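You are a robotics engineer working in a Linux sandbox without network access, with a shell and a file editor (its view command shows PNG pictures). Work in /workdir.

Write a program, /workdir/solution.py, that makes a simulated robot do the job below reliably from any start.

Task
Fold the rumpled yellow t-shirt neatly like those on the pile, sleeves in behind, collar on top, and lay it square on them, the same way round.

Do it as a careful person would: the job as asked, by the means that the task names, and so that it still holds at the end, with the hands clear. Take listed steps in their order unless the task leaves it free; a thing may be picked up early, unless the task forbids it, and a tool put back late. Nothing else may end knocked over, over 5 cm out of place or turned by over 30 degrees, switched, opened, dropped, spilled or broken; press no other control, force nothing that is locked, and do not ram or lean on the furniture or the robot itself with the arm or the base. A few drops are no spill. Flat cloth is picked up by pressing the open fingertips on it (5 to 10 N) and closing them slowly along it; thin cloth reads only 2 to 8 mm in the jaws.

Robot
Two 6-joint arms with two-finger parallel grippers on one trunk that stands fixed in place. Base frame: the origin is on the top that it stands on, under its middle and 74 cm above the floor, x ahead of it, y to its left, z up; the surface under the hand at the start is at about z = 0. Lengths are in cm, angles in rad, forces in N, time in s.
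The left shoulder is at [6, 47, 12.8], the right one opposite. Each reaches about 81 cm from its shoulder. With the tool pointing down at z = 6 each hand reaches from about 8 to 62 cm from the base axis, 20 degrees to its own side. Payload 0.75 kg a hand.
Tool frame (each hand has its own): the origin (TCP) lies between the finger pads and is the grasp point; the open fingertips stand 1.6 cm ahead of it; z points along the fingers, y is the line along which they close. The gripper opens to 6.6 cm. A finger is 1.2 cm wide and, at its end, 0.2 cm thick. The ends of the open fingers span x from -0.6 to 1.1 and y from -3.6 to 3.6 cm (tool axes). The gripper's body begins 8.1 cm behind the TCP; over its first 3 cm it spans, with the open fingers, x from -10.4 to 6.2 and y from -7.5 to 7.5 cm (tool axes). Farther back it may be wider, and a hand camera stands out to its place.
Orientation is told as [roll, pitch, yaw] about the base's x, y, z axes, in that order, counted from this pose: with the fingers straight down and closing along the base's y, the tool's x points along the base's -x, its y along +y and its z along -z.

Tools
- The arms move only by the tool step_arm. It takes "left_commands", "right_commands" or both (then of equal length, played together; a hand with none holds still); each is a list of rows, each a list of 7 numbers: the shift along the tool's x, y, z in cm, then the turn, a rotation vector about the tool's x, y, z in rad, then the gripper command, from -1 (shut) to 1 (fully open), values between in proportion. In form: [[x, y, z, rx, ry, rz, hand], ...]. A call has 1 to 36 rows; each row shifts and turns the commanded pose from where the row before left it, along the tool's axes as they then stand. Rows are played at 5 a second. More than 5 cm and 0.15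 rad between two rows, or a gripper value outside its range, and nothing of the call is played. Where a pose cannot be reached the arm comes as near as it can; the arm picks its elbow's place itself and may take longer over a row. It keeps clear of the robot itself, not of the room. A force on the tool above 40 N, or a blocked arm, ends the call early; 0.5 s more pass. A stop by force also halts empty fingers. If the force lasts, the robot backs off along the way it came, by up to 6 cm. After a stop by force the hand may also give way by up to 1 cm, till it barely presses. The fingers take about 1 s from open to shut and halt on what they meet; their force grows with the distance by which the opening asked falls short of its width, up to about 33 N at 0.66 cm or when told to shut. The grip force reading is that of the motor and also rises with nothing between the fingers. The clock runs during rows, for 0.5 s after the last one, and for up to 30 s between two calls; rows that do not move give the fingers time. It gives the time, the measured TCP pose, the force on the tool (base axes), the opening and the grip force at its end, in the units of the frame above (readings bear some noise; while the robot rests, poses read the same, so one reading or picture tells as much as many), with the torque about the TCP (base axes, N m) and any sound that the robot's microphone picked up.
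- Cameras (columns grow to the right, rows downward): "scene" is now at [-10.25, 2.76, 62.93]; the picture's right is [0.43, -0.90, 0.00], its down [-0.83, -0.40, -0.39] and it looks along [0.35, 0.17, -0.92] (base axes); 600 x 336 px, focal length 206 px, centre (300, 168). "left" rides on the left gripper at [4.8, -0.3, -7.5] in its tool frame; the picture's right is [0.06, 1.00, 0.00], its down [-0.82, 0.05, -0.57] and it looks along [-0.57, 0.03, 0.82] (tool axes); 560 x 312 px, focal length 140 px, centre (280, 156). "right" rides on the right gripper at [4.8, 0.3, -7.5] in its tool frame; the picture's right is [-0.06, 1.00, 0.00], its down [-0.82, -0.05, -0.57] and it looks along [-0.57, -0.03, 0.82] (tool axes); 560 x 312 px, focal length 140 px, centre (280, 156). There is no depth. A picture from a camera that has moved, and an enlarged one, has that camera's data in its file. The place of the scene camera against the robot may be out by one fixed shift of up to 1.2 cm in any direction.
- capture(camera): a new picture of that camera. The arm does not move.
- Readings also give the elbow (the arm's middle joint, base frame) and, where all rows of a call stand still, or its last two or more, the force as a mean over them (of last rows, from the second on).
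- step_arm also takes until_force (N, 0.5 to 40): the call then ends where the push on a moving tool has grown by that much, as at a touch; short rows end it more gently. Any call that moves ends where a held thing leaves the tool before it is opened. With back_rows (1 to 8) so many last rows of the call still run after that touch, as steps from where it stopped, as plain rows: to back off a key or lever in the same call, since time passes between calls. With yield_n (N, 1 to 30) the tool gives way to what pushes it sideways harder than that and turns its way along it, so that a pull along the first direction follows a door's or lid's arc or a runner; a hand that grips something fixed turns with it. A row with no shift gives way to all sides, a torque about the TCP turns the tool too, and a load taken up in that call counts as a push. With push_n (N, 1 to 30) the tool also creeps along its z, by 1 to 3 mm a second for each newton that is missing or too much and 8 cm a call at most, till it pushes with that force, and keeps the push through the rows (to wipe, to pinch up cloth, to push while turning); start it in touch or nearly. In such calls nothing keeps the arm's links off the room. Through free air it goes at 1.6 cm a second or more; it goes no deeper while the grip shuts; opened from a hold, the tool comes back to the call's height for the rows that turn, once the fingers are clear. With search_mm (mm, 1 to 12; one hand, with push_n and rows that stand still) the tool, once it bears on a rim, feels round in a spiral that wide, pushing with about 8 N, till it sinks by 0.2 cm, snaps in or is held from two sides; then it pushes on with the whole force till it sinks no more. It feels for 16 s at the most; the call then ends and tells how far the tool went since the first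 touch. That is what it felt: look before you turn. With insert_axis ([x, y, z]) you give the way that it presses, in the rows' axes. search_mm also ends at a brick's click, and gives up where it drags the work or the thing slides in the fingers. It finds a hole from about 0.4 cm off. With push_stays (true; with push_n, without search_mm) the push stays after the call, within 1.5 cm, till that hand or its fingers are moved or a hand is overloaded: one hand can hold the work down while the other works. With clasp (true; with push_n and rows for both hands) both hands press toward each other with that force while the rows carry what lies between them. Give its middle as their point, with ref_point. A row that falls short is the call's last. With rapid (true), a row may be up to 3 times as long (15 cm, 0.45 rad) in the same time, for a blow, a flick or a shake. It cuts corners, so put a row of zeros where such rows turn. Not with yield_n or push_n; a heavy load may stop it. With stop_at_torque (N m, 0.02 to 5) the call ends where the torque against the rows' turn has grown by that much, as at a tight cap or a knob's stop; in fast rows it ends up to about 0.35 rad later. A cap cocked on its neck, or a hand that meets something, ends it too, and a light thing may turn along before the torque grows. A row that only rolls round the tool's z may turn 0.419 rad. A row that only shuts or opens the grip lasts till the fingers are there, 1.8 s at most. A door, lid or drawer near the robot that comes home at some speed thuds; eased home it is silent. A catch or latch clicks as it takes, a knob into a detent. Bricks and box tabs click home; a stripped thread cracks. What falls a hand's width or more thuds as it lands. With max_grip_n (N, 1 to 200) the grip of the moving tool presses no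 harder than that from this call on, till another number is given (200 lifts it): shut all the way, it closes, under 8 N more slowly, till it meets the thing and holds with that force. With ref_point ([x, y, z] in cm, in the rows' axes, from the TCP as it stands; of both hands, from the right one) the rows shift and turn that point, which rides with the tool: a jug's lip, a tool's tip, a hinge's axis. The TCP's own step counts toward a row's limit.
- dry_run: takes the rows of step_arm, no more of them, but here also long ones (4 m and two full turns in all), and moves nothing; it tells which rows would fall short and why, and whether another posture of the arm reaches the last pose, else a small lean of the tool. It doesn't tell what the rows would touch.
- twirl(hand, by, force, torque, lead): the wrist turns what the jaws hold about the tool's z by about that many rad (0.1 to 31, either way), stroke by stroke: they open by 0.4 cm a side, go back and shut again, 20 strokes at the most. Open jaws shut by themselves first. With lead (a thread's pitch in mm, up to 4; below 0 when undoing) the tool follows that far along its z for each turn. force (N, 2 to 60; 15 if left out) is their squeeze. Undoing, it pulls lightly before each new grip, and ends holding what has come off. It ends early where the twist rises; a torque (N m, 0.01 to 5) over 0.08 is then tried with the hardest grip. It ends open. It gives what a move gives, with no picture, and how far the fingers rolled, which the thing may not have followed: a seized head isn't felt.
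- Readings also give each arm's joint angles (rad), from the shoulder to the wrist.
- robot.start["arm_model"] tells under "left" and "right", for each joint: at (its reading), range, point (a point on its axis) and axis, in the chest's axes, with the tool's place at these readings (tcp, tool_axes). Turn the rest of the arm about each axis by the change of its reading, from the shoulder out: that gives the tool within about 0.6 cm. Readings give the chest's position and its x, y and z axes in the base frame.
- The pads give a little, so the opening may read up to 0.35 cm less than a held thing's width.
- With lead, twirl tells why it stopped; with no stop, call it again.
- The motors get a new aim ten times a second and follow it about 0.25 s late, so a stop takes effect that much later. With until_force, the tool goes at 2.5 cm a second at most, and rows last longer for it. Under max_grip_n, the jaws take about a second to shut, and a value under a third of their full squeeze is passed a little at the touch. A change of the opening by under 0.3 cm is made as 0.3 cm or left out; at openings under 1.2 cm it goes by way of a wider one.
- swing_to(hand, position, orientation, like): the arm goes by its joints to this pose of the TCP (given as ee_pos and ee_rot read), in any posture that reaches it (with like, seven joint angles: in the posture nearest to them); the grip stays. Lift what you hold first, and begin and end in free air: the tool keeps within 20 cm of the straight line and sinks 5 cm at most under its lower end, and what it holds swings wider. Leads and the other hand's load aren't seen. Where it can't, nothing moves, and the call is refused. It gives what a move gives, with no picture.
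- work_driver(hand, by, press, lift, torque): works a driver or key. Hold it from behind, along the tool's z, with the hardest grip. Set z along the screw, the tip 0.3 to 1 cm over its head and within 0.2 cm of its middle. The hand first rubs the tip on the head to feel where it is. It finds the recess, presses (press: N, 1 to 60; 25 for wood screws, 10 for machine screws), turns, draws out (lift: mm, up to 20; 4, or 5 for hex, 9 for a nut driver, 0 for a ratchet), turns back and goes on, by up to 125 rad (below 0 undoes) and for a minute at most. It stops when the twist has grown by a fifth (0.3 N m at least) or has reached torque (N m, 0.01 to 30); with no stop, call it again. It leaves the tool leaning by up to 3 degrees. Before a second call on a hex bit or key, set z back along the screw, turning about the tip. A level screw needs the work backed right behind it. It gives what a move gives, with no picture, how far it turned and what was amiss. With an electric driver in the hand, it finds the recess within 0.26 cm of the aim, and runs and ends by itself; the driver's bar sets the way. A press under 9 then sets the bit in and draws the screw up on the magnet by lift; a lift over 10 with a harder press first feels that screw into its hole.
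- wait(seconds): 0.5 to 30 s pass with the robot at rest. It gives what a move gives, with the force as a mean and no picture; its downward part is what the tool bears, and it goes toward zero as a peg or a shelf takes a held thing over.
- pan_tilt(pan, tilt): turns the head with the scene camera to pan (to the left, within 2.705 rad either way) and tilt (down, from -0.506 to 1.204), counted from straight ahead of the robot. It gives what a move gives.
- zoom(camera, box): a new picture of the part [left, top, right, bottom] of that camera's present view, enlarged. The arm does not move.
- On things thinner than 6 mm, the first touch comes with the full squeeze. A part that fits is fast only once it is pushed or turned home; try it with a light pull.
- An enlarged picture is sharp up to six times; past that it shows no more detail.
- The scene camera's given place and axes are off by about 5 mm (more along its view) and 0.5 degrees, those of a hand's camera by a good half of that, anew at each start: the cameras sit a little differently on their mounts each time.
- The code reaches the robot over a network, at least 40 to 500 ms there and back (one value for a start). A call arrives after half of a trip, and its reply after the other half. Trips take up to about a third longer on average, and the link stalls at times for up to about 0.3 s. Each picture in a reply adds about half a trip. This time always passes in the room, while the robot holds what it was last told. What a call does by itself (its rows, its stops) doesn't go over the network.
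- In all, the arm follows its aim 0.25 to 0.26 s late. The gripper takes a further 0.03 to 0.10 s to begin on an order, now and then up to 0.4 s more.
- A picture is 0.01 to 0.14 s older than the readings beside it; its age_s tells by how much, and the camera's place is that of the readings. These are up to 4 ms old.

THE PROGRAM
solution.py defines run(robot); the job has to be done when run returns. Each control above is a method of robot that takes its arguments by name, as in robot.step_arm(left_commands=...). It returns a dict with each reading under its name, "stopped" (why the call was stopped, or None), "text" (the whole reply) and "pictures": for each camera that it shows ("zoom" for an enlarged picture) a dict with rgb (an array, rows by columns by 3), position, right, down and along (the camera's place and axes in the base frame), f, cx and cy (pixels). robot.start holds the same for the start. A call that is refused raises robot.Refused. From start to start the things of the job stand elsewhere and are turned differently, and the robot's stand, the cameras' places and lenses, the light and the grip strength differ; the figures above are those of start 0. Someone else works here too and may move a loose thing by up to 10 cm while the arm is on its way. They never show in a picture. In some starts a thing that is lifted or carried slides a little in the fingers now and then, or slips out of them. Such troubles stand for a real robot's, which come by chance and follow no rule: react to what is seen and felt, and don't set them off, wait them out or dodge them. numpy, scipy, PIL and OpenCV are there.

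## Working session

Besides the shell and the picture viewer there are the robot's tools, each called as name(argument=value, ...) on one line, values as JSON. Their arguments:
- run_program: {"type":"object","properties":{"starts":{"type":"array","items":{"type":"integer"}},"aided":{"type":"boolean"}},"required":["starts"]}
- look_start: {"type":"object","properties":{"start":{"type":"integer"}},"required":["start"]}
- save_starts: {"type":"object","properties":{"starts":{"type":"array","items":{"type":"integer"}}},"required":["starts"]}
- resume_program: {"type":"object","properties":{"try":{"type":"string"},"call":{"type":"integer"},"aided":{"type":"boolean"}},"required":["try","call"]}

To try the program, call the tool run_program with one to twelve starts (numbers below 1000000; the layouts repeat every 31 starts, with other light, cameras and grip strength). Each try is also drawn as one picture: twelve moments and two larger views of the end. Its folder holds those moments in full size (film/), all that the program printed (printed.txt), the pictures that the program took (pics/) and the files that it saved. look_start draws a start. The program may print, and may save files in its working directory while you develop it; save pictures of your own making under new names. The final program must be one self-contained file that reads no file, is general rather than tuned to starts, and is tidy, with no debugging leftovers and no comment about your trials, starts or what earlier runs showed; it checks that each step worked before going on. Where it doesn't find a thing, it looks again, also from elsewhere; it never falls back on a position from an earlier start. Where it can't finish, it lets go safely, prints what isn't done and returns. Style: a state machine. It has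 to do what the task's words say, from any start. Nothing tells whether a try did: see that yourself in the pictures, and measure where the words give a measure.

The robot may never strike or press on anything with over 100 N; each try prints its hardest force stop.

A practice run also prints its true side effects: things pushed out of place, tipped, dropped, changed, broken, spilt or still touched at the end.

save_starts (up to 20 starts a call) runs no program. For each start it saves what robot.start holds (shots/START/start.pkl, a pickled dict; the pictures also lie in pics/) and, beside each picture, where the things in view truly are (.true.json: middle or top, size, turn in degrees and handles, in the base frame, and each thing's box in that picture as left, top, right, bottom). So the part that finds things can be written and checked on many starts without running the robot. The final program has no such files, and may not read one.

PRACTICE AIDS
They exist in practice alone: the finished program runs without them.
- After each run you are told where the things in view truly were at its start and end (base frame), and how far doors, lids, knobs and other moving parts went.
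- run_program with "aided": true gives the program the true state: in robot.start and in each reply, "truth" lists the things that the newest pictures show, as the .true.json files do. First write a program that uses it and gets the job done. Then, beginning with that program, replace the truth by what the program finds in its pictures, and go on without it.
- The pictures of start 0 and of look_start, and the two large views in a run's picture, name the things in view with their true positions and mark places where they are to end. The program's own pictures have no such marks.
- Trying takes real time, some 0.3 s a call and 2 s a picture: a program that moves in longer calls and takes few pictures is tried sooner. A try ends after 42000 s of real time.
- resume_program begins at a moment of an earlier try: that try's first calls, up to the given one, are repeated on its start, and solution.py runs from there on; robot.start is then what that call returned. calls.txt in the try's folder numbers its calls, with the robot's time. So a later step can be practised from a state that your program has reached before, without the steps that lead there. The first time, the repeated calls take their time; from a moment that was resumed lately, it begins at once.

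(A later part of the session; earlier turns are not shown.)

```bash
cd /workdir; cat src/e_room.py src/f_plan.py src/g_hands.py
```

```text
# ---------------------------------------------------------------- the camera, the pile and the table

TABLE_GRID = Grid((-30, -70), (75, 70), 2)
CLOTH_HEIGHT = 0.5


def fingertip_pixel(view, backdrop, tip, axes):
    """Where the end of the shut fingers shows against the backdrop, or None."""
    expected = view.pixel(tip)
    along = unit(expected - view.pixel(tip - 4 * axes[:, 2]))
    per_cm = view.f / np.linalg.norm(tip - view.position)
    pixels = np.stack(np.indices(view.rgb.shape[:2])[::-1], -1) + 0.5
    before = backdrop.sample(backdrop.rgb, view.position + 50 * view.ray(pixels))
    ratio = ((cv2.GaussianBlur(view.rgb, (0, 0), 1.5) + 8.0) / (before + 8.0)).min(-1)
    ratio = np.clip(200 * ratio, 0, 200).astype(np.uint8)
    near = np.linalg.norm(pixels - expected, axis=-1) < 5 * per_cm
    if near.sum() < 100:
        return None
    limit = cv2.threshold(ratio[near], 0, 1, cv2.THRESH_OTSU)[0]
    fingers = patches(opened(near & (ratio <= limit), 5), per_cm ** 2)
    if not fingers:
        return None
    found = pixels[fingers[0]]
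    reach = found @ along
    end = found[reach > reach.max() - 0.35 * per_cm].mean(0)
    end += along * (reach.max() - end @ along)
    return end if np.linalg.norm(end - expected) < 4 * per_cm else None


def camera_correction(sightings):
    """The shift and turn of the scene camera that best explain (picture, point, pixel) sightings."""
    def residuals(correction):
        misses = []
        for picture, point, pixel in sightings:
            view = View(picture, correction)
            misses.append((view.pixel(point) - pixel) * np.linalg.norm(point - view.position) / view.f / 0.35)
        return np.concatenate(misses)

    spread = np.array([1.0, 1.0, 1.0, 0.012, 0.012, 0.012])
    best = least_squares(lambda x: np.concatenate([residuals(x * spread), x]), np.zeros(6),
                         loss="soft_l1", f_scale=1.5).x * spread
    return best, float(np.median(np.linalg.norm(residuals(best).reshape(-1, 2), axis=1)) * 0.35)


class Pile:
    """The stack of folded shirts; its frame lies in the middle of the top one."""

    HALF_SIZE = np.array([9.2, 11.2])
    PRINT = np.array([0.0, -4.8])
    HEIGHT = 6.2

    def __init__(self, frame):
        self.frame = frame

    def corners(self, margin=0.0, height=HEIGHT):
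        ring = self.frame.world(np.array([(1, 1), (-1, 1), (-1, -1), (1, -1)]) * (self.HALF_SIZE + margin))
        return np.vstack([at_height(ring, height), at_height(ring, 0.0)])

    def distance(self, points):
        return box_distance(self.frame.local(points), self.HALF_SIZE + 0.5)


def top_of_pile(view):
    """The yellow patches at the pile's height that bear a print: (cloth, print) pairs of regions."""
    grid = Grid(TABLE_GRID.low, (75, 70), 5)
    cloth = view.sample(255 * yellow(view.rgb).astype(np.uint8), at_height(grid.points(), Pile.HEIGHT)) > 127
    colours = view.sample(view.rgb, at_height(grid.points(), Pile.HEIGHT))
    found = []
    for patch in patches(cloth, 200 * grid.per_cm ** 2):
        marks = opened(patch & ~cloth & (colours.max(-1) > 0.4 * np.median(colours[patch & cloth][:, 0])), 7)
        marks = patches(widened(marks, 9), 35 * grid.per_cm ** 2)
        if marks:
            found.append((Region(grid, patch), Region(grid, marks[0])))
    return sorted(found, key=lambda pair: -pair[1].area)


def fit_pile(view, cloth, mark):
    """Fits the top shirt's edges that face away from the camera, with the print off its middle."""
    along = np.linspace(-0.7, 0.7, 12)[:, None]
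    outwards = np.repeat([(1, 0), (-1, 0), (0, -1), (0, 1)], len(along), axis=0)
    rim = (outwards + np.tile(along, (4, 1)) * outwards[:, ::-1]) * (Pile.HALF_SIZE - (0.3, 0.4))

    def residuals(values):
        frame = Frame(values[:2], values[2] / 10)
        gaps = cloth.distance(frame.world(rim))
        hides_side = ((rim - frame.local(view.position)) * outwards).sum(-1) > 2
        gaps = np.where(hides_side, gaps, np.maximum(gaps, 0) + 0.1 * np.minimum(gaps, 0))
        return np.concatenate([gaps, np.tile(frame.local(mark.centre) - Pile.PRINT, 12)])

    starts = [np.array([*Frame(mark.centre, angle).world(-Pile.PRINT), 10 * angle])
              for angle in np.radians(np.arange(0, 360, 6))]
    start = min(starts, key=lambda values: np.minimum(np.abs(residuals(values)), 3).sum())
    best = least_squares(residuals, start, loss="cauchy", f_scale=0.6, diff_step=1e-3)
    return Pile(Frame(best.x[:2], wrapped(best.x[2] / 10))), float(np.abs(best.fun).mean())


class Table:
    """How far a point is from the table's edge and from the things that stand on it."""

    def __init__(self, view):
        floor = at_height(TABLE_GRID.points(), 0.0)
        cloth = widened(view.sample(255 * yellow(view.rgb).astype(np.uint8), floor) > 0, 9)
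        tone = np.log(cv2.medianBlur(view.sample(view.rgb, floor), 5) + 6.0)
        change = tone - np.median(tone[widened(cloth, 21) & ~cloth], axis=0)
        light = change.mean(-1)
        hue = np.linalg.norm(change - light[..., None], axis=-1)
        bare = patches(opened((np.abs(light + 0.2) < 0.8) & (hue < 0.12 - 0.1 * np.minimum(light, 0)), 5))[0]
        top = TABLE_GRID.filled(cv2.convexHull(TABLE_GRID.points()[bare].astype(np.float32))[:, 0])
        things = opened(top & ~bare & ~cloth, 9)
        things |= np.linalg.norm(floor, axis=-1) < POST_FOOT_RADIUS
        for shoulder in SHOULDER.values():
            things |= np.linalg.norm(floor[..., :2] - shoulder[:2], axis=-1) < ARM_FOOT_RADIUS
        self.top, self.things = Region(TABLE_GRID, top), Region(TABLE_GRID, things)


class Sight:
    """The shirt as one close-up shows it."""

    def __init__(self, view, silhouette):
        self.view, self.silhouette = view, silhouette
        points = silhouette.grid.points()
        colours = view.sample(view.rgb, at_height(points, CLOTH_HEIGHT))
        lit = colours.max(-1) > 0.4 * np.median(colours[silhouette.mask][:, 0])
        self.print = points[opened((silhouette.field < -0.7) & ~yellow(colours) & lit, 7)]

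    def print_area(self, frame):
        """How much of the print shows on the chest of a shirt whose hem is the frame's origin."""
        return float((box_distance(frame.local(self.print) - (0, 28), (9, 9)) < 0).sum()) / self.silhouette.grid.per_cm ** 2


class Eyes:
    """The scene camera and what it has shown of the pile and the table."""

    PAN, TILT = 0.0, 1.2

    def __init__(self, robot):
        self.robot = robot
        self.correction = np.zeros(6)
        self.overview = self.pile = self.table = None

    def turn_head(self, pan=PAN, tilt=TILT):
        self.robot.pan_tilt(pan=pan, tilt=tilt)

    def capture(self):
        self.overview = View(self.robot.capture(camera="scene")["pictures"]["scene"], self.correction)
        return self.overview

    def enlarge(self, points, margin):
        """The raw picture of the part of the view that holds these points."""
        around = np.reshape(points, (-1, 1, 3)) + margin * np.array([(1, 1, 0), (1, -1, 0), (-1, 1, 0), (-1, -1, 0)])
        pixels = self.overview.pixel(around.reshape(-1, 3))
        size = np.array(self.overview.rgb.shape[1::-1])
        low = np.clip(pixels.min(0), 0, size - 20)
        high = np.clip(pixels.max(0), low + 20, size)
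        return self.robot.zoom(camera="scene", box=[*low.tolist(), *high.tolist()])["pictures"]["zoom"]

    def close_up(self, points, margin):
        return View(self.enlarge(points, margin), self.correction)

    def find_pile(self):
        """Looks for the pile in the newest overview; keeps the last sighting if it is covered."""
        found = [fit_pile(self.overview, *pair) for pair in top_of_pile(self.overview)]
        pile, error = min(found, key=lambda entry: entry[1], default=(None, math.inf))
        if error < 0.8:
            self.pile = pile
        return error < 0.8

    def _cloth(self, view, grid):
        mask = yellow(view.rgb) & ~view.covered_by(self.pile.corners(1.2))
        mask = view.sample(255 * mask.astype(np.uint8), at_height(grid.points(), CLOTH_HEIGHT)) > 127
        return patches(opened(mask, 3), 30 * grid.per_cm ** 2)

    def find_shirt(self):
        """The shirt beside the pile, or None if the newest overview does not show it."""
        rough = self._cloth(self.overview, TABLE_GRID)
        if not rough:
            return None
        points = TABLE_GRID.points()[rough[0]]
        view = self.close_up(at_height(points[::7], 0.0), 4)
        grid = Grid(points.min(0) - 8, points.max(0) + 8, 6)
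        fine = self._cloth(view, grid)
        return Sight(view, Region(grid, fine[0])) if fine else None


# ---------------------------------------------------------------- planning

TWISTS = np.radians(np.arange(-140, 141, 5))
TILTS = np.radians(np.arange(-30, 51, 5))
LEANS = turn([(0, 0, 0)] + [angle * at_height(direction(azimuth), 0.0) for angle in np.radians(np.arange(12, 100, 12))
                            for azimuth in np.radians(np.arange(0, 360, 20))])


def pose_costs(side, point, axes, pile, partner=None):
    """How awkward poses are: out of reach, or near the post, the pile, the table or the other hand."""
    span, bend, forearm = arm_posture(side, point + 1.0 * UP, axes)
    roll = np.arctan2((forearm * axes[..., 1]).sum(-1), -(forearm * axes[..., 0]).sum(-1))
    cost = 8 * excess(span - WRIST_REACH + 0.5) + 100 * excess(bend - WRIST_BEND + 0.08)
    sideways = unit(np.cross(UP, forearm))
    droop = (np.cross(sideways, forearm) * axes[..., 2]).sum(-1)
    cost += 30 * excess(0.3 - droop) + 30 * excess(np.abs(roll) - 2.5)
    hull = point + np.swapaxes(axes @ GRIPPER_HULL.T, -1, -2)
    arm = (point - HAND * axes[..., 2])[..., None, :] - forearm[..., None, :] * np.array([[0], [9], [18]])
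    cost += excess(3 - post_distance(hull).min(-1)) + excess(7 - post_distance(arm).min(-1))
    cost += excess(1 - hull[..., 2].min(-1))
    if pile.distance(point) < 25 and point[2] < 25:
        cost += excess(2 - np.maximum(pile.distance(hull), hull[..., 2] - Pile.HEIGHT).min(-1))
    if partner is not None:
        middle = (point[:2] + partner[:2]) / 2
        cost += excess(((hull[..., :2] - middle) @ unit(partner[:2] - middle)).max(-1) + 2.5)
    return cost + (1.0 if point[2] < 10 else 0.3) * (1 + axes[..., 2, 2]) + (point[2] < 10) * 2 * axes[..., 2, 1] ** 2


class Pinch:
    """Where the fingers are to pinch, and the heading of the line along which they close."""

    def __init__(self, point, closing, height=0.3, strictness=4.0):
        self.point, self.closing, self.strictness = at_height(point, height), closing, strictness


class Plan:
    """Poses for one hand or two along legs of points, so that the cloth in the fingers is twisted little.

    A hand starts with a Pinch or from the pose in which it holds cloth already. A leg gives each
    hand an array of points.
    """

    def __init__(self, pile, starts, legs, twist_cost=1.0):
        sides = list(starts)
        first = {side: start.point if isinstance(start, Pinch) else start[0] for side, start in starts.items()}
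        lines = {side: np.vstack([first[side]] + [leg[side] for leg in legs]) for side in sides}
        ends = np.cumsum([0] + [len(leg[sides[0]]) for leg in legs])
        keys = sorted({*ends, *((a + b) // 2 for a, b in zip(ends, ends[1:]) if b - a > 4)})
        across = lines[sides[0]] - lines[sides[-1]]
        turns = np.unwrap(np.arctan2(across[:, 1], across[:, 0]))[keys]
        self.cost, poses = 0.0, {}
        for side in sides:
            partners = lines[OTHER[side]][keys] if len(sides) == 2 else [None] * len(keys)
            cost, axes = self._key_axes(pile, side, starts[side], lines[side][keys], partners, turns, twist_cost)
            self.cost += cost
            every = Slerp(keys, Rotation.from_matrix(axes))(np.arange(ends[-1] + 1)).as_matrix() if legs else axes
            poses[side] = list(zip(lines[side], every))
        self.starts = {side: poses[side][0] for side in sides}
        self.legs = [{side: poses[side][a + 1:b + 1] for side in sides} for a, b in zip(ends, ends[1:])]

    @staticmethod
    def _key_axes(pile, side, start, points, partners, turns, twist_cost):
        yaws = [bearing(side, point) + TWISTS for point in points]
        options = [LEANS @ tool_axes(yaw[:, None], 0.0) for yaw in yaws]
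        if isinstance(start, Pinch):
            options[0] = tool_axes(yaws[0][:, None], TILTS)
            total = start.strictness * wrapped(yaws[0] + math.pi / 2 - start.closing, math.pi) ** 2
        else:
            yaws[0] = np.array([bearing(side, points[0]) + wrapped(yaw_of(start[1]) - bearing(side, points[0]))])
            options[0], total = start[1][None, None], np.zeros(1)
        costs = [pose_costs(side, *stop) for stop in zip(points, options, itertools.repeat(pile), partners)]
        if isinstance(start, Pinch):
            total += costs[0].min(1) + 0.15 * TWISTS ** 2
        came_from = []
        for k in range(1, len(points)):
            twist = yaws[k] - yaws[k - 1][:, None]
            step = total[:, None] + twist_cost * (twist - turns[k] + turns[k - 1]) ** 2 + 50 * excess(np.abs(twist) - 2)
            came_from.append(step.argmin(0))
            total = step.min(0) + costs[k].min(1) + 0.05 * TWISTS ** 2
        chosen = [total.argmin()]
        for links in reversed(came_from):
            chosen.insert(0, links[chosen[0]])
        axes = []
        for index, option, cost in zip(chosen, options, costs):
            change = 0.7 * ((option[index][..., 2] - axes[-1][:, 2]) ** 2).sum(-1) if axes else 0
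            axes.append(option[index, (cost[index] + change).argmin()])
        return float(total.min()), np.array(axes)


def lay_points(frame, spot, length, drag, end_height=1.5, base=0.0):
    """The way of a hand that lays hanging cloth of this length along the frame's v and ends on spot."""
    share = np.linspace(0, 1, 9)
    places = frame.world(np.array(spot) - np.outer((length + drag) * (1 - share), (0, 1)))
    return at_height(places, base + end_height + (length + 1.5 - end_height) * (1 - share ** 1.35))


def lift_points(starts, ends, count=6):
    """Ways on which two hands rise early, turn about each other and keep the cloth between them spread."""
    share = np.linspace(0, 1, count + 1)[1:]
    first, last = (pair["left"] - pair["right"] for pair in (starts, ends))
    angles = heading(first) + share ** 1.5 * wrapped(heading(last) - heading(first))
    spans = np.interp(share, (0, 1), (np.linalg.norm(first[:2]), np.linalg.norm(last[:2])))
    start, end = sum(starts.values()) / 2, sum(ends.values()) / 2
    middles = start + (end - start) * np.stack([share ** 1.5, share ** 1.5, 1 - (1 - share) ** 2], -1)
    return {side: middles + at_height(SIGN[side] * spans[:, None] / 2 * direction(angles), 0.0) for side in SIDES}


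def arch_points(start, end, rise):
    """The way of a hand that folds cloth over from start to end."""
    angles = np.linspace(0, math.pi, 11)[1:, None]
    height = rise * np.linalg.norm((end - start)[:2]) / 2
    return start + (end - start) * (1 - np.cos(angles)) / 2 + height * np.sin(angles) * UP


def reach_cost(side, points, height=0.0):
    """How awkward it is for a hand to work above these points of the table."""
    shoulder = SHOULDER[side][:2]
    offset = points - shoulder
    distance = np.linalg.norm(offset, axis=-1)
    stretch = np.hypot(distance, max(height - 13, 0)) - 0.5 * min(height, 12)
    post = (POST_FOOT + (POST_TOP - POST_FOOT) * (height + 8) / POST_TOP[2])[:2] - shoulder
    share = np.clip(offset @ post / distance ** 2, 0, 1)
    gap = np.linalg.norm(share[..., None] * offset - post, axis=-1)
    behind = (share < 1) & (SIGN[side] * (offset[..., 0] * post[1] - offset[..., 1] * post[0]) > 0)
    return (0.01 * excess(stretch - 56) + 0.5 * excess(stretch - 69) + 0.1 * excess(21 - distance)
            + 0.3 * excess(np.where(behind, 10 + gap, 10 - gap)))


class Floor:
    """Finds places on the table where cloth lies free and in view, and the hands are at ease."""

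    def __init__(self, eyes):
        points = TABLE_GRID.points()
        shadow = eyes.overview.on_plane(eyes.overview.pixel(eyes.pile.corners()), np.zeros(3), UP)[:, :2]
        hidden = Region(TABLE_GRID, TABLE_GRID.filled(cv2.convexHull(shadow.astype(np.float32))[:, 0]))
        things = np.minimum(eyes.table.things.field, eyes.pile.distance(points))
        self.crowding = (excess(2 - things) + 0.1 * excess(6 - things) + 0.5 * excess(2.5 - hidden.field)
                         + 0.6 * excess(eyes.table.top.field + 2) + 0.05 * excess(eyes.table.top.field + 6))
        middles = points[eyes.table.top.mask]
        self.middles = middles[(np.abs(middles[:, 1]) < 45) & (middles[:, 0] > -5) & (middles % 1.5 == 0).all(1)]

    def best_frame(self, footprint, reaches, angles):
        """The cost and frame for a footprint; reaches lists (side, point, height) that a hand has to get to."""
        best = (math.inf, None)
        for angle in angles:
            frame = Frame((0, 0), angle)
            origins = self.middles - frame.world(footprint.mean(0))
            cells = np.clip(np.round(TABLE_GRID.cells(origins[:, None] + frame.world(footprint))).astype(int),
                            0, np.array(TABLE_GRID.shape) - 1)
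            costs = self.crowding[cells[..., 0], cells[..., 1]]
            costs = 2 * costs.mean(1) + 0.2 * costs.max(1) + 0.01 * np.linalg.norm(self.middles - (20, 0), axis=1)
            for side, point, height in reaches:
                costs += reach_cost(side, origins + frame.world(point), height)
            best = min(best, (float(costs.min()), Frame(origins[costs.argmin()], angle)), key=lambda entry: entry[0])
        return best


def lattice(us, vs):
    return np.array([(u, v) for u in us for v in vs], float)


def around(angle, spread, step=10):
    return angle + np.radians(np.arange(-spread, spread + 1, step))


# ---------------------------------------------------------------- handling cloth

class Hands:
    """Pinches cloth, carries it and lets go of it."""

    TRAVEL_HEIGHT, HOVER_HEIGHT = 13.0, 2.6
    REST = {side: outward(side, (33, 47 * SIGN[side], 24), 0.0) for side in SIDES}

    def __init__(self, arms):
        self.arms = arms

    def _route(self, side, point, axes):
        """A way to a pose above the things on the table, turning the wrist the way that is free."""
        start, start_axes = self.arms.aim[side]
        start = at_height(start, max(start[2], self.TRAVEL_HEIGHT))
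        end = at_height(point, max(point[2], self.TRAVEL_HEIGHT))
        middle = (start + end) / 2
        middle[0] = max(middle[0], min(20.0, 34.0 - abs(middle[1])))
        twists = [wrapped(yaw_of(each) - bearing(side, place)) for place, each in ((start, start_axes), (end, axes))]
        lean = (lean_of(start_axes) + lean_of(axes)) / 2
        halfway = turn(lean) @ tool_axes(bearing(side, middle) + sum(twists) / 2, 0.0)
        return [(start, start_axes), (middle, halfway), (end, axes), (point, axes)]

    def go(self, poses, openings=None):
        self.arms.move({side: self._route(side, *pose) for side, pose in poses.items()}, openings=openings)

    def park(self, sides=SIDES):
        """Takes hands out of the camera's view, keeping most of their twist."""
        poses = {}
        for side in sides:
            (point, axes), rest = self.arms.aim[side], self.REST[side][0]
            if np.linalg.norm(point - rest) > 1:
                twist = np.clip(wrapped(yaw_of(axes) - bearing(side, point)), -1.6, 1.6)
                poses[side] = rest, tool_axes(bearing(side, rest) + twist, 0.0)
        if poses:
            self.go(poses)

    def pinch(self, poses, opening, force=6.0):
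        """Pinches the cloth at these poses; a hand that gets none tries once more, wider and harder."""
        arms = self.arms
        above = {side: point + self.HOVER_HEIGHT * UP for side, (point, _) in poses.items()}
        self.go({side: (above[side], axes) for side, (_, axes) in poses.items()}, dict.fromkeys(poses, opening))
        arms.settle(above, 0.5)
        arms.press_and_shut({side: point[2] + 0.5 for side, (point, _) in poses.items()}, force)
        empty = [side for side in poses if not arms.holds_cloth(side)]
        if empty:
            arms.move({side: [(above[side], None)] for side in empty}, openings=dict.fromkeys(empty, opening + 1), rest=4)
            arms.settle({side: above[side] for side in empty}, 0.5)
            arms.press_and_shut({side: poses[side][0][2] + 0.5 for side in empty}, force + 3)
        if not all(arms.holds_cloth(side) for side in poses):
            raise Setback("the fingers caught no cloth")

    def carry(self, legs, speed, rest=0):
        """Takes the held cloth along legs of a plan and makes sure that it is still held."""
        self.arms.move({side: [pose for leg in legs for pose in leg[side]] for side in legs[0]}, speed=speed, rest=rest)
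        if not all(self.arms.holds_cloth(side) for side in legs[0]):
            raise Setback("the cloth slipped out of the fingers")

    def let_go(self, sides, opening=3.5, sweep=(0.0, 0.0)):
        """Opens the fingers, sweeps them along the cloth if asked, and lifts them clear."""
        arms = self.arms
        arms.play({side: [(*arms.aim[side], opening)] * 2 for side in sides})
        ways = {}
        for side in sides:
            point, axes = arms.aim[side]
            swept = point + at_height(sweep, 0.0)
            ways[side] = [(swept, None), (swept + 3 * UP - 2 * axes[:, 2], None)]
        arms.move(ways, speed=2.0)
```

```bash
cd /workdir; cat dev/exp8.py dev/spy.py dev/fake.py /tmp/ft/t.py dev/sheet.py dev/build.py; cat solution.py
```

```text
from spy import *
H=math.pi/2
class X(Dbg):
    def __init__(S,robot,V):
        S.r=Spy(robot); S.V=V; S.arms=Arms(S.r); S.eyes=Eyes(S.r); S.hands=Hands(S.arms); S.t0=time.time()
        S.expected=None; S.corner_for=None; S.nre=0; S.nhem=0; S.F=None; S.dots=[]
    def look(S,tag,park=True,F=None):
        if park: S.hands.park()
        S.eyes.capture(); S.eyes.find_pile(); S.sight=s=S.eyes.find_shirt(); t=S.T()
        if s is None: raise Setback('no shirt')
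        print(f'[{S.r.n}] {S.r.t:.0f}s look {tag} area={s.silhouette.area:.0f}',t and (t['own_corners'],t['neck'],t['lies_open'],t['top_z']),flush=True)
        if F is None: C=Canvas(s.view,s.silhouette.centre)
        else:
            C=Canvas(s.view,None,26,9,.8,Frame(F.world((0,22)),F.angle))
            for u in(-9.3,9.3): C.line(F.world([(u,0),(u,44)]),(255,255,255),False)
            l=F.local(s.silhouette.outline); print('   edges',' '.join(f"{v}:{x.min():.1f},{x.max():.1f}" for v in(2,10,18,24,30,36,40) for x in [l[np.abs(l[:,1]-v)<.5,0]] if len(x)),'v',np.percentile(l[np.abs(l[:,0])<7,1],[20,80]))
        for p,c in S.dots: C.dot(p[:2],c)
        S.dots=[]; S.save(tag,C.im); return s.silhouette
    def calibrate(S):
        e=S.eyes; e.turn_head(); S.hands.go(Hands.REST,dict.fromkeys(SIDES,0.0)); bg=e.capture(); L=[]
        for x,y,t in ((18,28,.6),(45,25,.1)):
            S.hands.go({s:outward(s,(x,y*SIGN[s],11),t) for s in SIDES})
            for s in SIDES:
                tip,R=S.arms.pose(s); p=e.enlarge(tip,7); m=fingertip_pixel(View(p),bg,tip,R)
                if m is not None: L.append((p,tip,m))
        e.correction,err=camera_correction(L); print('cal',len(L),e.correction[:3],err,list(e.correction))
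        S.hands.park(); e.table=Table(e.capture()); e.find_pile(); S.floor=Floor(e); S.pile_side='left' if e.pile.frame.origin[1]>0 else 'right'
    def plan(S,starts,legs,tw=1.): return Plan(S.eyes.pile,starts,legs,tw)
    def pinch(S,plan,op,tag,sides=None):
        poses={s:p for s,p in plan.starts.items() if sides is None or s in sides}
        print('   plan',tag,'cost %.1f'%plan.cost,{s:[(round(math.degrees(yaw_of(R))),round(math.degrees(np.linalg.norm(lean_of(R))))) for _,R in [plan.starts[s]]+[l[s][-1] for l in plan.legs]] for s in plan.starts},flush=True)
        S.hands.pinch(poses,op); S.note('pinch '+tag,list(poses)); S.dots+=[(S.arms.place(s),(0,0,255)) for s in poses]
    def lay_legs(S,first,G,spots,length,drag,**k):
        lay={s:lay_points(G,spots[s],length,drag,**k) for s in SIDES}
        up={s:at_height(first[s],max(first[s][2],6)+1) for s in SIDES}; lift=lift_points(up,{s:lay[s][0] for s in SIDES})
        return [{s:np.vstack([up[s],lift[s]]) for s in SIDES},{s:lay[s][1:] for s in SIDES}]
    def shake_out(S,sil):
        a=S.arms; e=S.eyes
        tips=sorted(tips_of(sil),key=lambda t:-(0.3*t[2]+np.linalg.norm(sil.outline[t[0]]-sil.centre))); k,inw,_=tips[S.nre%min(3,len(tips))]; S.nre+=1
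        pin=Pinch(sil.outline[k]+2.3*inw,heading(inw)+H,0.5,0.7); opts=[]
        for s in SIDES:
            c,F=S.floor.best_frame(lattice((-6,0,6),np.arange(-50,1,6.25)),[(s,(0,0),0),(OTHER[s],(0,-48),0),(OTHER[s],(0,-36),0),(s,(0,-55),53)],around(SIGN[s]*H,45,15))
            lay=lay_points(F,(0,0),52,3,end_height=6); g=pin.point
            P=S.plan({s:pin},[{s:np.array([at_height(g,14),at_height((3*g+lay[0])/4,38),lay[0]])},{s:lay[1:]}],0.1); opts.append((c+P.cost+4*(s==S.pile_side),s,F,P))
        c,s,F,P=min(opts,key=lambda o:o[0]); o=OTHER[s]; print('   trail',[round(x[0],1) for x in opts],F.origin,np.degrees(F.angle))
        S.pinch(P,4,'tip'); S.hands.carry(P.legs[:1],4.5,rest=3); S.note('up',[s],1); S.hands.carry(P.legs[1:],4)
        sil=S.look('trail',False); l=F.local(sil.outline); tip=sil.outline[l[:,1].argmin()]
        near=sil.grid.points()[sil.mask]; near=near[np.linalg.norm(near-tip,axis=1)<4]; inw=unit(near.mean(0)-tip); pin=Pinch(tip+2.0*inw,heading(inw)+H,0.3,1)
        d=min(np.linalg.norm(a.place(s)-pin.point)+S.V['stretch'],51); opts=[]; print('   d',d)
        for k in (1,-1):
            sp={sd:(-k*SIGN[sd]*d/2,0) for sd in SIDES}
            c,G=S.floor.best_frame(lattice(np.linspace(-d/2,d/2,7),(-28,-21,-14,-7,0)),[(sd,sp[sd],0) for sd in SIDES]+[(sd,(sp[sd][0],-36),32) for sd in SIDES]+[(sd,(0,-24),0) for sd in SIDES],around((k<0)*math.pi,45,15)); opts.append((c,G,sp))
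        c,G,sp=min(opts,key=lambda o:o[0])
        P=S.plan({s:a.aim[s],o:pin},S.lay_legs({s:a.aim[s][0],o:pin.point},G,sp,31,5),0.3)
        S.pinch(P,3.2,'low',[o]); S.hands.carry(P.legs[:1],4,rest=3); S.note('hang',q=1); S.hands.carry(P.legs[1:],3.5); S.hands.let_go(SIDES)
    def side_pair(S,sil):
        if sil.area<600: return None
        fits=fit_pattern(sil); print('   fits',[(f.crease is None,round(f.rigid_error,2)) for f in fits]); tips=tips_of(sil)
        def snap(p,lim):
            k,inw,_=min(tips,key=lambda t:np.linalg.norm(sil.outline[t[0]]-p))
            return (sil.outline[k]+2.4*inw,heading(inw)+H) if np.linalg.norm(sil.outline[k]-p)<lim else None
        f=fits[0]
        if f.rigid_error>1.3: return None
        for g in (1,-1):
            h,c=snap(f.world((g*15.3,0)),5),snap(f.world((g*24.5,33)),3.5)
            if h and c and f.lies_single((g*22,32),1) and np.linalg.norm(f.world((15.3,0))-f.world((-15.3,0)))>9 and 25<np.linalg.norm(h[0]-c[0])<37: return h,c
    def side_lay(S,h,c):
        d=min(np.linalg.norm(h[0]-c[0])+2,34); opts=[]
        for hs in SIDES:
            pins={hs:Pinch(h[0],h[1],.3,.5),OTHER[hs]:Pinch(c[0],c[1],.3,.5)}; line=unit(pins['left'].point-pins['right'].point)
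            if line[1]<-.45: continue
            for k in (1,-1):
                sp={sd:(-k*SIGN[sd]*d/2,0) for sd in SIDES}; uh=sp[hs][0]
                cost,G=S.floor.best_frame(lattice(np.linspace(1.1*uh,-1.4*uh,7),(-30,-22,-15,-7,1)),[(sd,sp[sd],0) for sd in SIDES]+[(sd,(sp[sd][0],-40),34) for sd in SIDES]+[(sd,(uh,v),0) for sd in SIDES for v in(0,-27)],around((k<0)*math.pi,20,10))
                P=S.plan(pins,S.lay_legs({s:p.point for s,p in pins.items()},G,sp,33,7),.3); opts.append((cost+P.cost,P,G,uh))
        cost,P,G,uh=min(opts,key=lambda o:o[0]); print('   side',[round(o[0],1) for o in opts])
        S.pinch(P,3.5,'side'); S.hands.carry(P.legs[:1],4,rest=3); S.note('hang',q=1); S.snap('sidehang'); S.hands.carry(P.legs[1:],3.5); S.hands.let_go(SIDES); S.expected=G.world((1.1*uh,-13))
    def final_frame(S,d):
        k=1 if S.eyes.pile.frame.v[0]>0 else -1; sp={s:(-k*SIGN[s]*d/2,0) for s in SIDES}
        fp=np.vstack([resampled(OUTLINE,4),lattice((-8,0,8),(10,20,30))])*(1,-1)+(0,2)
        re_=[(s,(sp[s][0]*f,v),h) for s in SIDES for f,v,h in((1,0,0),(1,-47,43),(1.7,-31,0),(-.2,-31,0),(.3,0,0),(.5,-38,0))]
        c,G=S.floor.best_frame(fp,re_,around((k<0)*math.pi,30,5)); return c,G,sp,k
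    def swap_plan(S,starts,first,d):
        opts=[]; t=SIGN[S.pile_side]*H
        for g in (1,-1):
            sp={s:(g*SIGN[s]*d/2,0) for s in SIDES}
            c,G=S.floor.best_frame(lattice(np.linspace(-16,16,5),(-26,-18,-9,2)),[(s,sp[o],0) for s in SIDES for o in SIDES]+[(s,(sp[s][0],-27),23) for s in SIDES],around(t,10,10))
            P=S.plan(starts,S.lay_legs(first,G,sp,22,5),.3); opts.append((c+P.cost,P))
        return min(opts,key=lambda o:o[0])
    def swap(S,P):
        S.hands.carry(P.legs[:1],4,rest=1); S.hands.carry(P.legs[1:],3); S.note('swaplaid',q=1); S.corner_for={OTHER[s]:S.arms.place(s)[:2] for s in SIDES}; S.expected=sum(S.corner_for.values())/2; S.hands.let_go(SIDES)
    def hem_lay(S,F,w):
        a=S.arms; d=float(np.clip(w-3.5,22,26.4)); c0,G,sp,k=S.final_frame(d); pa=S.sight.print_area(F); g=k*(1 if pa<12 else -1)
        if S.corner_for: g=1 if F.local(S.corner_for['left'])[0]>0 else -1
        S.corner_for=None; opts=[]; S.nhem+=1
        for gg in (g,-g):
            pins={s:Pinch(F.world((gg*SIGN[s]*(w/2-2),1.9)),F.angle,.3,3) for s in SIDES}; first={s:p.point for s,p in pins.items()}
            if unit(first['left']-first['right'])[1]<-.5: continue
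            if gg==g: P=S.plan(pins,S.lay_legs(first,G,sp,42,S.V['drag'])); opts.append((P.cost,P,True))
            else: c,P=S.swap_plan(pins,first,d); opts.append((c+20,P,False))
        c,P,final=min(opts,key=lambda o:o[0]); print('   hem print',pa,'w',w,'frame',round(c0,1),G.origin,np.degrees(G.angle),[(round(o[0],1),o[2]) for o in opts])
        S.pinch(P,3.5,'hem')
        if not final: S.swap(P); return None
        for attempt in range(2):
            S.hands.carry(P.legs[:1],4,rest=4); S.note('hang',q=1); S.hands.carry(P.legs[1:],S.V['lay_speed']); S.note('laid',q=1)
            B0=Frame(G.world((0,2.5)),G.angle+math.pi); sil=S.look('laid',False,B0); B=Body(sil,B0); l=B.frame.local(sil.outline); out=[(g*l[(l[:,1]>25)&(l[:,1]<39),0]).max() for g in(1,-1)]; pa=S.sight.print_area(B.frame)
            print('   body %.2f'%B.error,(100*B.strain).round(),'sleeves',np.array(out),'print',pa,'hands',[B.frame.local(a.place(s)) for s in SIDES],flush=True)
            now={s:a.aim[s] for s in SIDES}; first={s:a.aim[s][0] for s in SIDES}
            if pa>12: S.swap(S.swap_plan(now,first,d)[1]); return None
            if B.error<.6 and np.abs(B.strain).max()<.08 and min(out)>17.5: return B
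            if attempt==0: P=S.plan(now,S.lay_legs(first,G,sp,42,S.V['drag']+2))
        if S.nhem>1 and B.error<.9: return B
        S.hands.let_go(SIDES); S.expected=B0.origin
    def flap(S,B,g,edge,W,loss,rise,brush,tag):
        # edge: silhouette point in the body's frame
        F=B.frame; op=S.V['op']; uc=g*edge[0]-op/2+.6; um=uc-op/2; ue=2*W-um+loss
        pin=Pinch(F.world((g*uc,edge[1])),F.angle+H,.3,6); end=at_height(F.world((g*ue,edge[1])),S.V['zend'])
        P=min((S.plan({s:pin},[{s:arch_points(at_height(pin.point,1),end,rise)}],3) for s in SIDES),key=lambda P:P.cost+.02*np.linalg.norm(pin.point-SHOULDER[list(P.starts)[0]])); s=list(P.starts)[0]
        S.hands.park([OTHER[s]]); S.pinch(P,op,tag); S.hands.carry(P.legs,S.V['fold_speed']); S.arms.settle({s:end}); S.dots.append((S.arms.place(s),(255,0,0)))
        print(f'   flap {tag} g={g} W={W} rise={rise} brush={brush} edge={edge} put={F.local(S.arms.place(s))} z={S.arms.place(s)[2]:.1f}',flush=True)
        S.hands.let_go([s],op,-g*brush*F.u); S.hands.park([s])
    def edge(S,F,g,v0,v1):
        l=F.local(S.sight.silhouette.outline); l=l[(l[:,1]>v0)&(l[:,1]<v1)]; return l[(g*l[:,0]).argmax()]
    def fold_back(S,B,starts,vm,loss,op):
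        F=B.frame; a=S.arms; vf=F.local(B.world((0,43.5)))[1]-22.5; pts={s:p.point if isinstance(p,Pinch) else p[0] for s,p in starts.items()}
        ends={s:at_height(F.world((F.local(p)[0],2*vf-vm-loss)),2.2) for s,p in pts.items()}
        P=S.plan(starts,[{s:arch_points(at_height(pts[s],1.2),ends[s],.9) for s in SIDES}],3)
        if isinstance(starts['left'],Pinch): S.pinch(P,op,'half')
        S.hands.carry(P.legs,3); a.settle(ends); S.dots+=[(a.place(s),(255,0,0)) for s in SIDES]; S.note('halved'); S.hands.let_go(SIDES,op,1.5*F.v)
    def folds(S,B):
        V=S.V; F=B.frame; a=S.arms; r=V['rise']; b=V['brush']
        if V['kind'][0]=='H':
            S.fold_back(B,{s:a.aim[s] for s in SIDES},np.mean([F.local(a.place(s))[1] for s in SIDES])+.5,1.5,3.5); sil=S.look('half',F=F)
            l=F.local(sil.outline); vf=np.percentile(l[np.abs(l[:,0])<12,1],20); low=(vf+2,vf+3); Wl,ll,ls=8.8,2,2
        else: S.hands.let_go(SIDES,3.5,-1.5*F.v); S.look('flat',F=F); low=(2.5,3.5); Wl,ll,ls=8.2,1.2,1.2
        for j,g in enumerate((1,-1)):
            for what in V['order']:
                if what=='h': S.flap(B,g,S.edge(F,g,*low),Wl,ll,r[j],b[j],f'h{g}')
                else: S.flap(B,g,S.edge(F,g,30,33.5),9.3,ls,r[j],b[j],f's{g}')
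                S.look(f'{what}{g}',F=F)
        if V['kind']=='SA':
            l=F.local(S.sight.silhouette.outline); lo=np.percentile(l[(np.abs(l[:,0])<7)&(l[:,1]<10),1],50); x=l[(l[:,1]>lo+2)&(l[:,1]<lo+4),0]; u0=(x.max()+x.min())/2; hw=max(5.2,(x.max()-x.min())/2-2.5)
            g=1 if F.u[1]>0 else -1
            S.fold_back(B,{s:Pinch(F.world((u0+g*SIGN[s]*hw,lo+1.4)),F.angle,.5,6) for s in SIDES},lo+3.4,2.5,4); S.look('packet',F=F)
    def transfer(S,F):
        a=S.arms; e=S.eyes; V=S.V; kind=V['kind'][1]; l=F.local(S.sight.silhouette.outline); Pf=e.pile.frame; g=1 if F.u[1]>0 else -1; gp=1 if Pf.u[1]>0 else -1
        mid=l[np.abs(l[:,0])<7,1]; lo,hi=np.percentile(mid,[20,80]); L=hi-lo; v=(lo+3,lo+6) if kind=='A' else (hi-6,hi-3); x=l[(l[:,1]>v[0])&(l[:,1]<v[1]),0]; u0=(x.max()+x.min())/2; w=(x.max()-x.min())/2; print('   packet',lo,hi,u0,w)
        if kind=='A': hw,vp,cl,op=max(5.2,w-2.6),lo+V['inset'],F.angle,5.; G=Frame(Pf.world((0,-L/2+1.2)),Pf.angle+math.pi); pivot=hi; gs=-gp
        elif kind=='C': hw,vp,cl,op=w-1.4,hi-3.3,F.angle+H,4.5; G=Frame(Pf.world((0,L/2-3.3)),Pf.angle); pivot=lo; gs=gp
        else: hw,vp,cl,op=max(5.2,w-2.2),hi-2,F.angle,4.; pivot=lo
        pins={s:Pinch(F.world((u0+g*SIGN[s]*hw,vp)),cl,.8,6) for s in SIDES}; r=abs(pivot-vp)
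        th=np.radians((20,40,60,75))[:,None]; up={s:at_height(p.point[:2]+F.v*(pivot-vp)*(1-np.cos(th))*(1 if kind!='B' else .4),(1+r*np.sin(th))[:,0]) for s,p in pins.items()}
        if kind=='B':
            prof=[(13,42.5),(6,38.5),(-2,33.5),(-11,25.5),(-13,21.5)]+[(-10.3+19.3*math.cos(t),1.8+18*math.sin(t)) for t in np.radians((85,68,51,34,17,0))]
            lay={s:np.array([at_height(Pf.world((gp*SIGN[s]*hw,v_)),6.2+h) for v_,h in prof]) for s in SIDES}
        else: lay={s:lay_points(G,(gs*SIGN[s]*hw,0),r+.5,V['tdrag'],end_height=2,base=6.2) for s in SIDES}
        legs=[up,lift_points({s:up[s][-1] for s in SIDES},{s:lay[s][0]+2*UP for s in SIDES}),lay]
        P=S.plan(pins,legs,2); S.pinch(P,op,'packet'); c=lambda:(a.place('left')+a.place('right'))/2-r/2*UP
        S.hands.carry(P.legs[:1],2.5); S.note('lifted',q=1); S.hands.carry(P.legs[1:2],2.5,rest=3); S.note('above',q=1); S.snap('above',c(),r,['right'])
        S.hands.carry(P.legs[2:],2); a.settle({s:lay[s][-1] for s in SIDES}); S.note('onpile',q=1); S.snap('onpile')
        S.hands.let_go(SIDES,op-1); S.hands.park(); e.capture()
        v=e.close_up(at_height(Pf.origin,7),17); C=Canvas(v,Pf.origin,20,11,7.5,Pf); C.line(e.pile.corners()[:4],(0,0,255)); S.save('end',C.im); t=S.T(); print('END',t,'local',t and Pf.local(np.array(t['own_corners']+[t['neck']])),flush=True)
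    def run(S):
        S.calibrate(); loop=0
        while S.r.t<S.V['cap']:
            try:
                sil=S.look(f'L{loop}'); loop+=1; hems=[(c-5*(S.expected is not None and np.linalg.norm(F.origin-S.expected)<9),F,w) for c,F,w in likely_hems(sil)]; S.expected=None
                hems.sort(key=lambda h:h[0]); print('   hems',[round(h[0],1) for h in hems[:3]])
                if hems and hems[0][0]<3.5:
                    B=S.hem_lay(*hems[0][1:])
                    if B: break
                    continue
                S.corner_for=None; pair=S.side_pair(sil)
                if pair: S.side_lay(*pair)
                else: S.shake_out(sil)
            except Setback as x:
                S.note('SETBACK '+str(x),q=1); print(S.r.last.get('text','')[:400]); S.snap('setback'); S.hands.let_go(SIDES)
        else: return
        S.folds(B); S.transfer(B.frame)
BASE=dict(cap=235,stretch=4,drag=5,lay_speed=3,op=3.2,zend=1.6,fold_speed=2,rise=(.8,1.),brush=(0,3),order='hs',kind='SA',inset=1.3,tdrag=3)
VAR={2:dict(),5:dict(order='sh',brush=(3,0),inset=2.3,lay_speed=4.5),14:dict(rise=(.9,.65),op=2.4,drag=8),24:dict(rise=(1.1,.9),brush=(3,3),fold_speed=3.5,zend=2.2),
 4:dict(kind='HA'),9:dict(kind='HA',order='sh',brush=(3,0),inset=2.3,drag=8),15:dict(kind='HA',rise=(.9,.65),lay_speed=4.5,zend=2.2),25:dict(kind='HA',order='sh',rise=(1.1,.9),fold_speed=3.5),
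 21:dict(kind='HC',rise=(.9,.9),zend=2.2),28:dict(kind='HC',order='sh',rise=(1,.8),lay_speed=2),0:dict(kind='SB',rise=(.9,.9),order='sh'),11:dict(kind='SB',rise=(1,.8),op=2.4,lay_speed=2)}
def run(robot):
    sys.stdout=open('log.txt','w'); no=int(re.findall(r'start(\d+)',os.getcwd())[-1]); x=X(robot,{**BASE,**VAR.get(no,{})})
    try: x.run()
    except Exception: traceback.print_exc(file=sys.stdout); x.note('CRASH',q=1); print((x.r.last or {}).get('text','')[:400])
    sys.stdout.flush()
import sys,os,re,time,pickle,traceback; sys.path.insert(0,'/workdir/dev')
from draw import *
np.set_printoptions(precision=1,suppress=True,linewidth=200)
class Spy:
    def __init__(S,r): S.r=r; S.start=r.start; S.Refused=r.Refused; S.n=0; S.truth=r.start.get('truth'); S.t=r.start.get('time',0); S.last=None
    def __getattr__(S,k):
        f=getattr(S.r,k)
        def g(**a):
            o=f(**a); S.n+=1; S.t=o.get('time',S.t)
            if k=='step_arm': S.last=o
            if o.get('truth') : S.truth=o['truth']
            if o.get('stopped'): print('   STOP',S.n,o['stopped'],flush=True)
            return o
        return g
class Dbg:
    k=0
    def note(S,tag,sides=SIDES,q=False):
        a=S.arms; o=f'[{S.r.n}] {S.r.t:.0f}s/{time.time()-S.t0:.0f} {tag}'
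        for s in sides:
            o+=f" | {s[0]} {a.place(s)} e={a.place(s)-a.aim[s][0]} w={a.width(s)}"
            if q: o+=f" q={np.array(a.reading[s+'_joint angles'])[[0,1,3,4,5,6]]} F={np.array(a.reading[s+'_ft_force'])}"
        print(o,flush=True)
    def T(S):
        for t in S.r.truth or []:
            if t['name']=='yellow t-shirt': return t
    def save(S,tag,im): S.k+=1; cv2.imwrite(f'd{S.k:02d}_{tag}.png',im)
    def snap(S,tag,pt=None,m=20,hands=()):
        e=S.eyes
        if pt is None: S.save(tag,e.capture().rgb[:,130:470,::-1].copy())
        else:
            e.turn_head(0,0.85); e.capture(); S.save(tag,e.enlarge(np.array([pt+m*UP*.7,pt-m*UP*.7]),m*.6)['rgb'][:,132:468,::-1].copy()); e.turn_head()
        for s in hands: S.save(tag+'_'+s,S.r.capture(camera=s)['pictures'][s]['rgb'][:,100:460,::-1].copy())
# kinematic stand-in robot for smoke tests: replays given pictures
import sys,pickle,numpy as np,cv2,json; sys.path.insert(0,'/workdir/dev')
from sol import *
class Fake:
    class Refused(Exception): pass
    def __init__(S,s,shape=None):
        S.start=pickle.load(open(f'/workdir/shots/{s}/start.pkl','rb')); S.D=pickle.load(open(f'/workdir/runs/006_start{s}/D.pkl','rb')); S.R={k:v for k,v in S.start.items() if k!='pictures'}; S.t=0; S.shape=shape; S.maxspan=0
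    def out(S,**k): return {**S.R,'time':S.t,'stopped':None,**k}
    def pan_tilt(S,pan,tilt): return S.out()
    def wait(S,seconds): return S.out()
    def pic(S):
        p=dict(S.D['scene']); im=p['rgb'].copy()
        if S.shape is not None:
            v=View(p); m=patches(yellow(im)); pile=max(top_of_pile(v),key=lambda q:q[1].area)[1].centre; pp=v.pixel(at_height(pile,6.2)).astype(int)
            for q in m:
                if not q[pp[1],pp[0]]: im[widened(q,5)]=im[110,300]
            cv2.fillPoly(im,[v.pixel(at_height(S.shape,.5)).astype(np.int32)],(220,170,50))
        p['rgb']=im; return p
    def capture(S,camera): return S.out(pictures={'scene':S.pic()})
    def zoom(S,camera,box):
        p=S.pic(); k=min(600/(box[2]-box[0]),336/(box[3]-box[1])); c=np.array([box[0]+box[2],box[1]+box[3]])/2; t=np.array([300,168])-k*c
        p['rgb']=cv2.warpAffine(p['rgb'],np.array([[k,0,t[0]],[0,k,t[1]]]),(600,336)); p['f']*=k; p['cx']=p['cx']*k+t[0]; p['cy']=p['cy']*k+t[1]
        return S.out(pictures={'zoom':p})
    def step_arm(S,**k):
        for s in SIDES:
            rows=k.get(s+'_commands')
            if not rows: continue
            assert len(rows)<=36
            p=np.array(S.R[s+'_ee_pos'],float); R=Rotation.from_euler('xyz',S.R[s+'_ee_rot']).as_matrix()@TOOL_DOWN
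            for r in rows:
                assert np.linalg.norm(r[:3])<=5 and np.linalg.norm(r[3:6])<=.15,r
                p=p+R@r[:3]; R=R@turn(r[3:6]); sp,b,_=arm_posture(s,p+R@FINGERTIP,R); assert sp<59,(s,p,sp)
            S.R[s+'_ee_pos']=p.tolist(); S.R[s+'_ee_rot']=Rotation.from_matrix(R@TOOL_DOWN).as_euler('xyz').tolist(); S.R[s+'_grip_width']=max(.3,(rows[-1][6]+1)*3.3); n=len(rows)
        S.t+=n*.2+.7; return S.out()
import sys; sys.path.insert(0,'/workdir/dev')
from fake import *; import exp8
from exp8 import *
exp8.camera_correction=lambda L:(np.zeros(6),0)
X.snap=lambda *a,**k:None
def fold(P,p,q):
    n=unit(np.array([-(q-p)[1],(q-p)[0]])); c=np.array([heading(n),p@n]); return c
for no in (2,4,21,0):
    r=Fake(int(sys.argv[1])); x=X(r,{**BASE,**VAR[no]}); x.calibrate(); sil=x.look('a'); t=time.time()
    if no==2:
        x.shake_out(sil); print('T',time.time()-t); t=time.time()
        x.side_lay((np.array([42,-10.]),0),(np.array([14,10.]),1.)); print('T',time.time()-t)
    r.shape=Frame((27,-6),1.5).world(OUTLINE); sil=x.look('b'); c,F,w=likely_hems(sil)[0]; print(c,F.origin,F.angle,w)
    _,G,_,_=x.final_frame(26); r.shape=Frame(G.world((0,2)),G.angle+math.pi).world(OUTLINE); t=time.time()
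    B=x.hem_lay(F,w); print('T',time.time()-t)
    if no==2:
        x.swap(x.swap_plan({s:x.arms.aim[s] for s in SIDES},{s:x.arms.aim[s][0] for s in SIDES},26)[1])
    x.folds(B); r.shape=B.frame.world(np.array([(-9.3,21*(no!=0)),(9.3,21*(no!=0)),(9.3,43),(-9.3,43)])); x.look('p'); x.transfer(B.frame)
import sys,glob,cv2,numpy as np,re
sys.path.insert(0,'/workdir/dev')
from mont import mont
# sheet.py run starts(comma) regex cols width
run,starts,pat,cols,w=sys.argv[1],sys.argv[2].split(','),sys.argv[3],int(sys.argv[4]),int(sys.argv[5])
ims=[];lab=[]
for s in starts:
    for f in sorted(glob.glob(f'/workdir/runs/{run}_start{s}/d[0-9]*.png')):
        n=f.split('/')[-1][1:-4]
        if re.search(pat,n): im=cv2.imread(f); ims.append(cv2.resize(im,(w,w),interpolation=cv2.INTER_AREA)); lab.append(f'{s}:{n}')
cv2.imwrite('/workdir/view/a.png',mont(ims,cols,None,lab)); print(len(ims))
import glob
s=''.join(open(f).read() for f in sorted(glob.glob('/workdir/src/*.py')))
open('/workdir/dev/sol.py','w').write(s)
import time,os
def run(robot):
    t=time.time(); robot.wait(seconds=15); print('T',os.getcwd(),round(t%10000),round(time.time()%10000), list(robot.start.keys())[-6:], list(robot.start.get('pictures',{}).keys()))
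```

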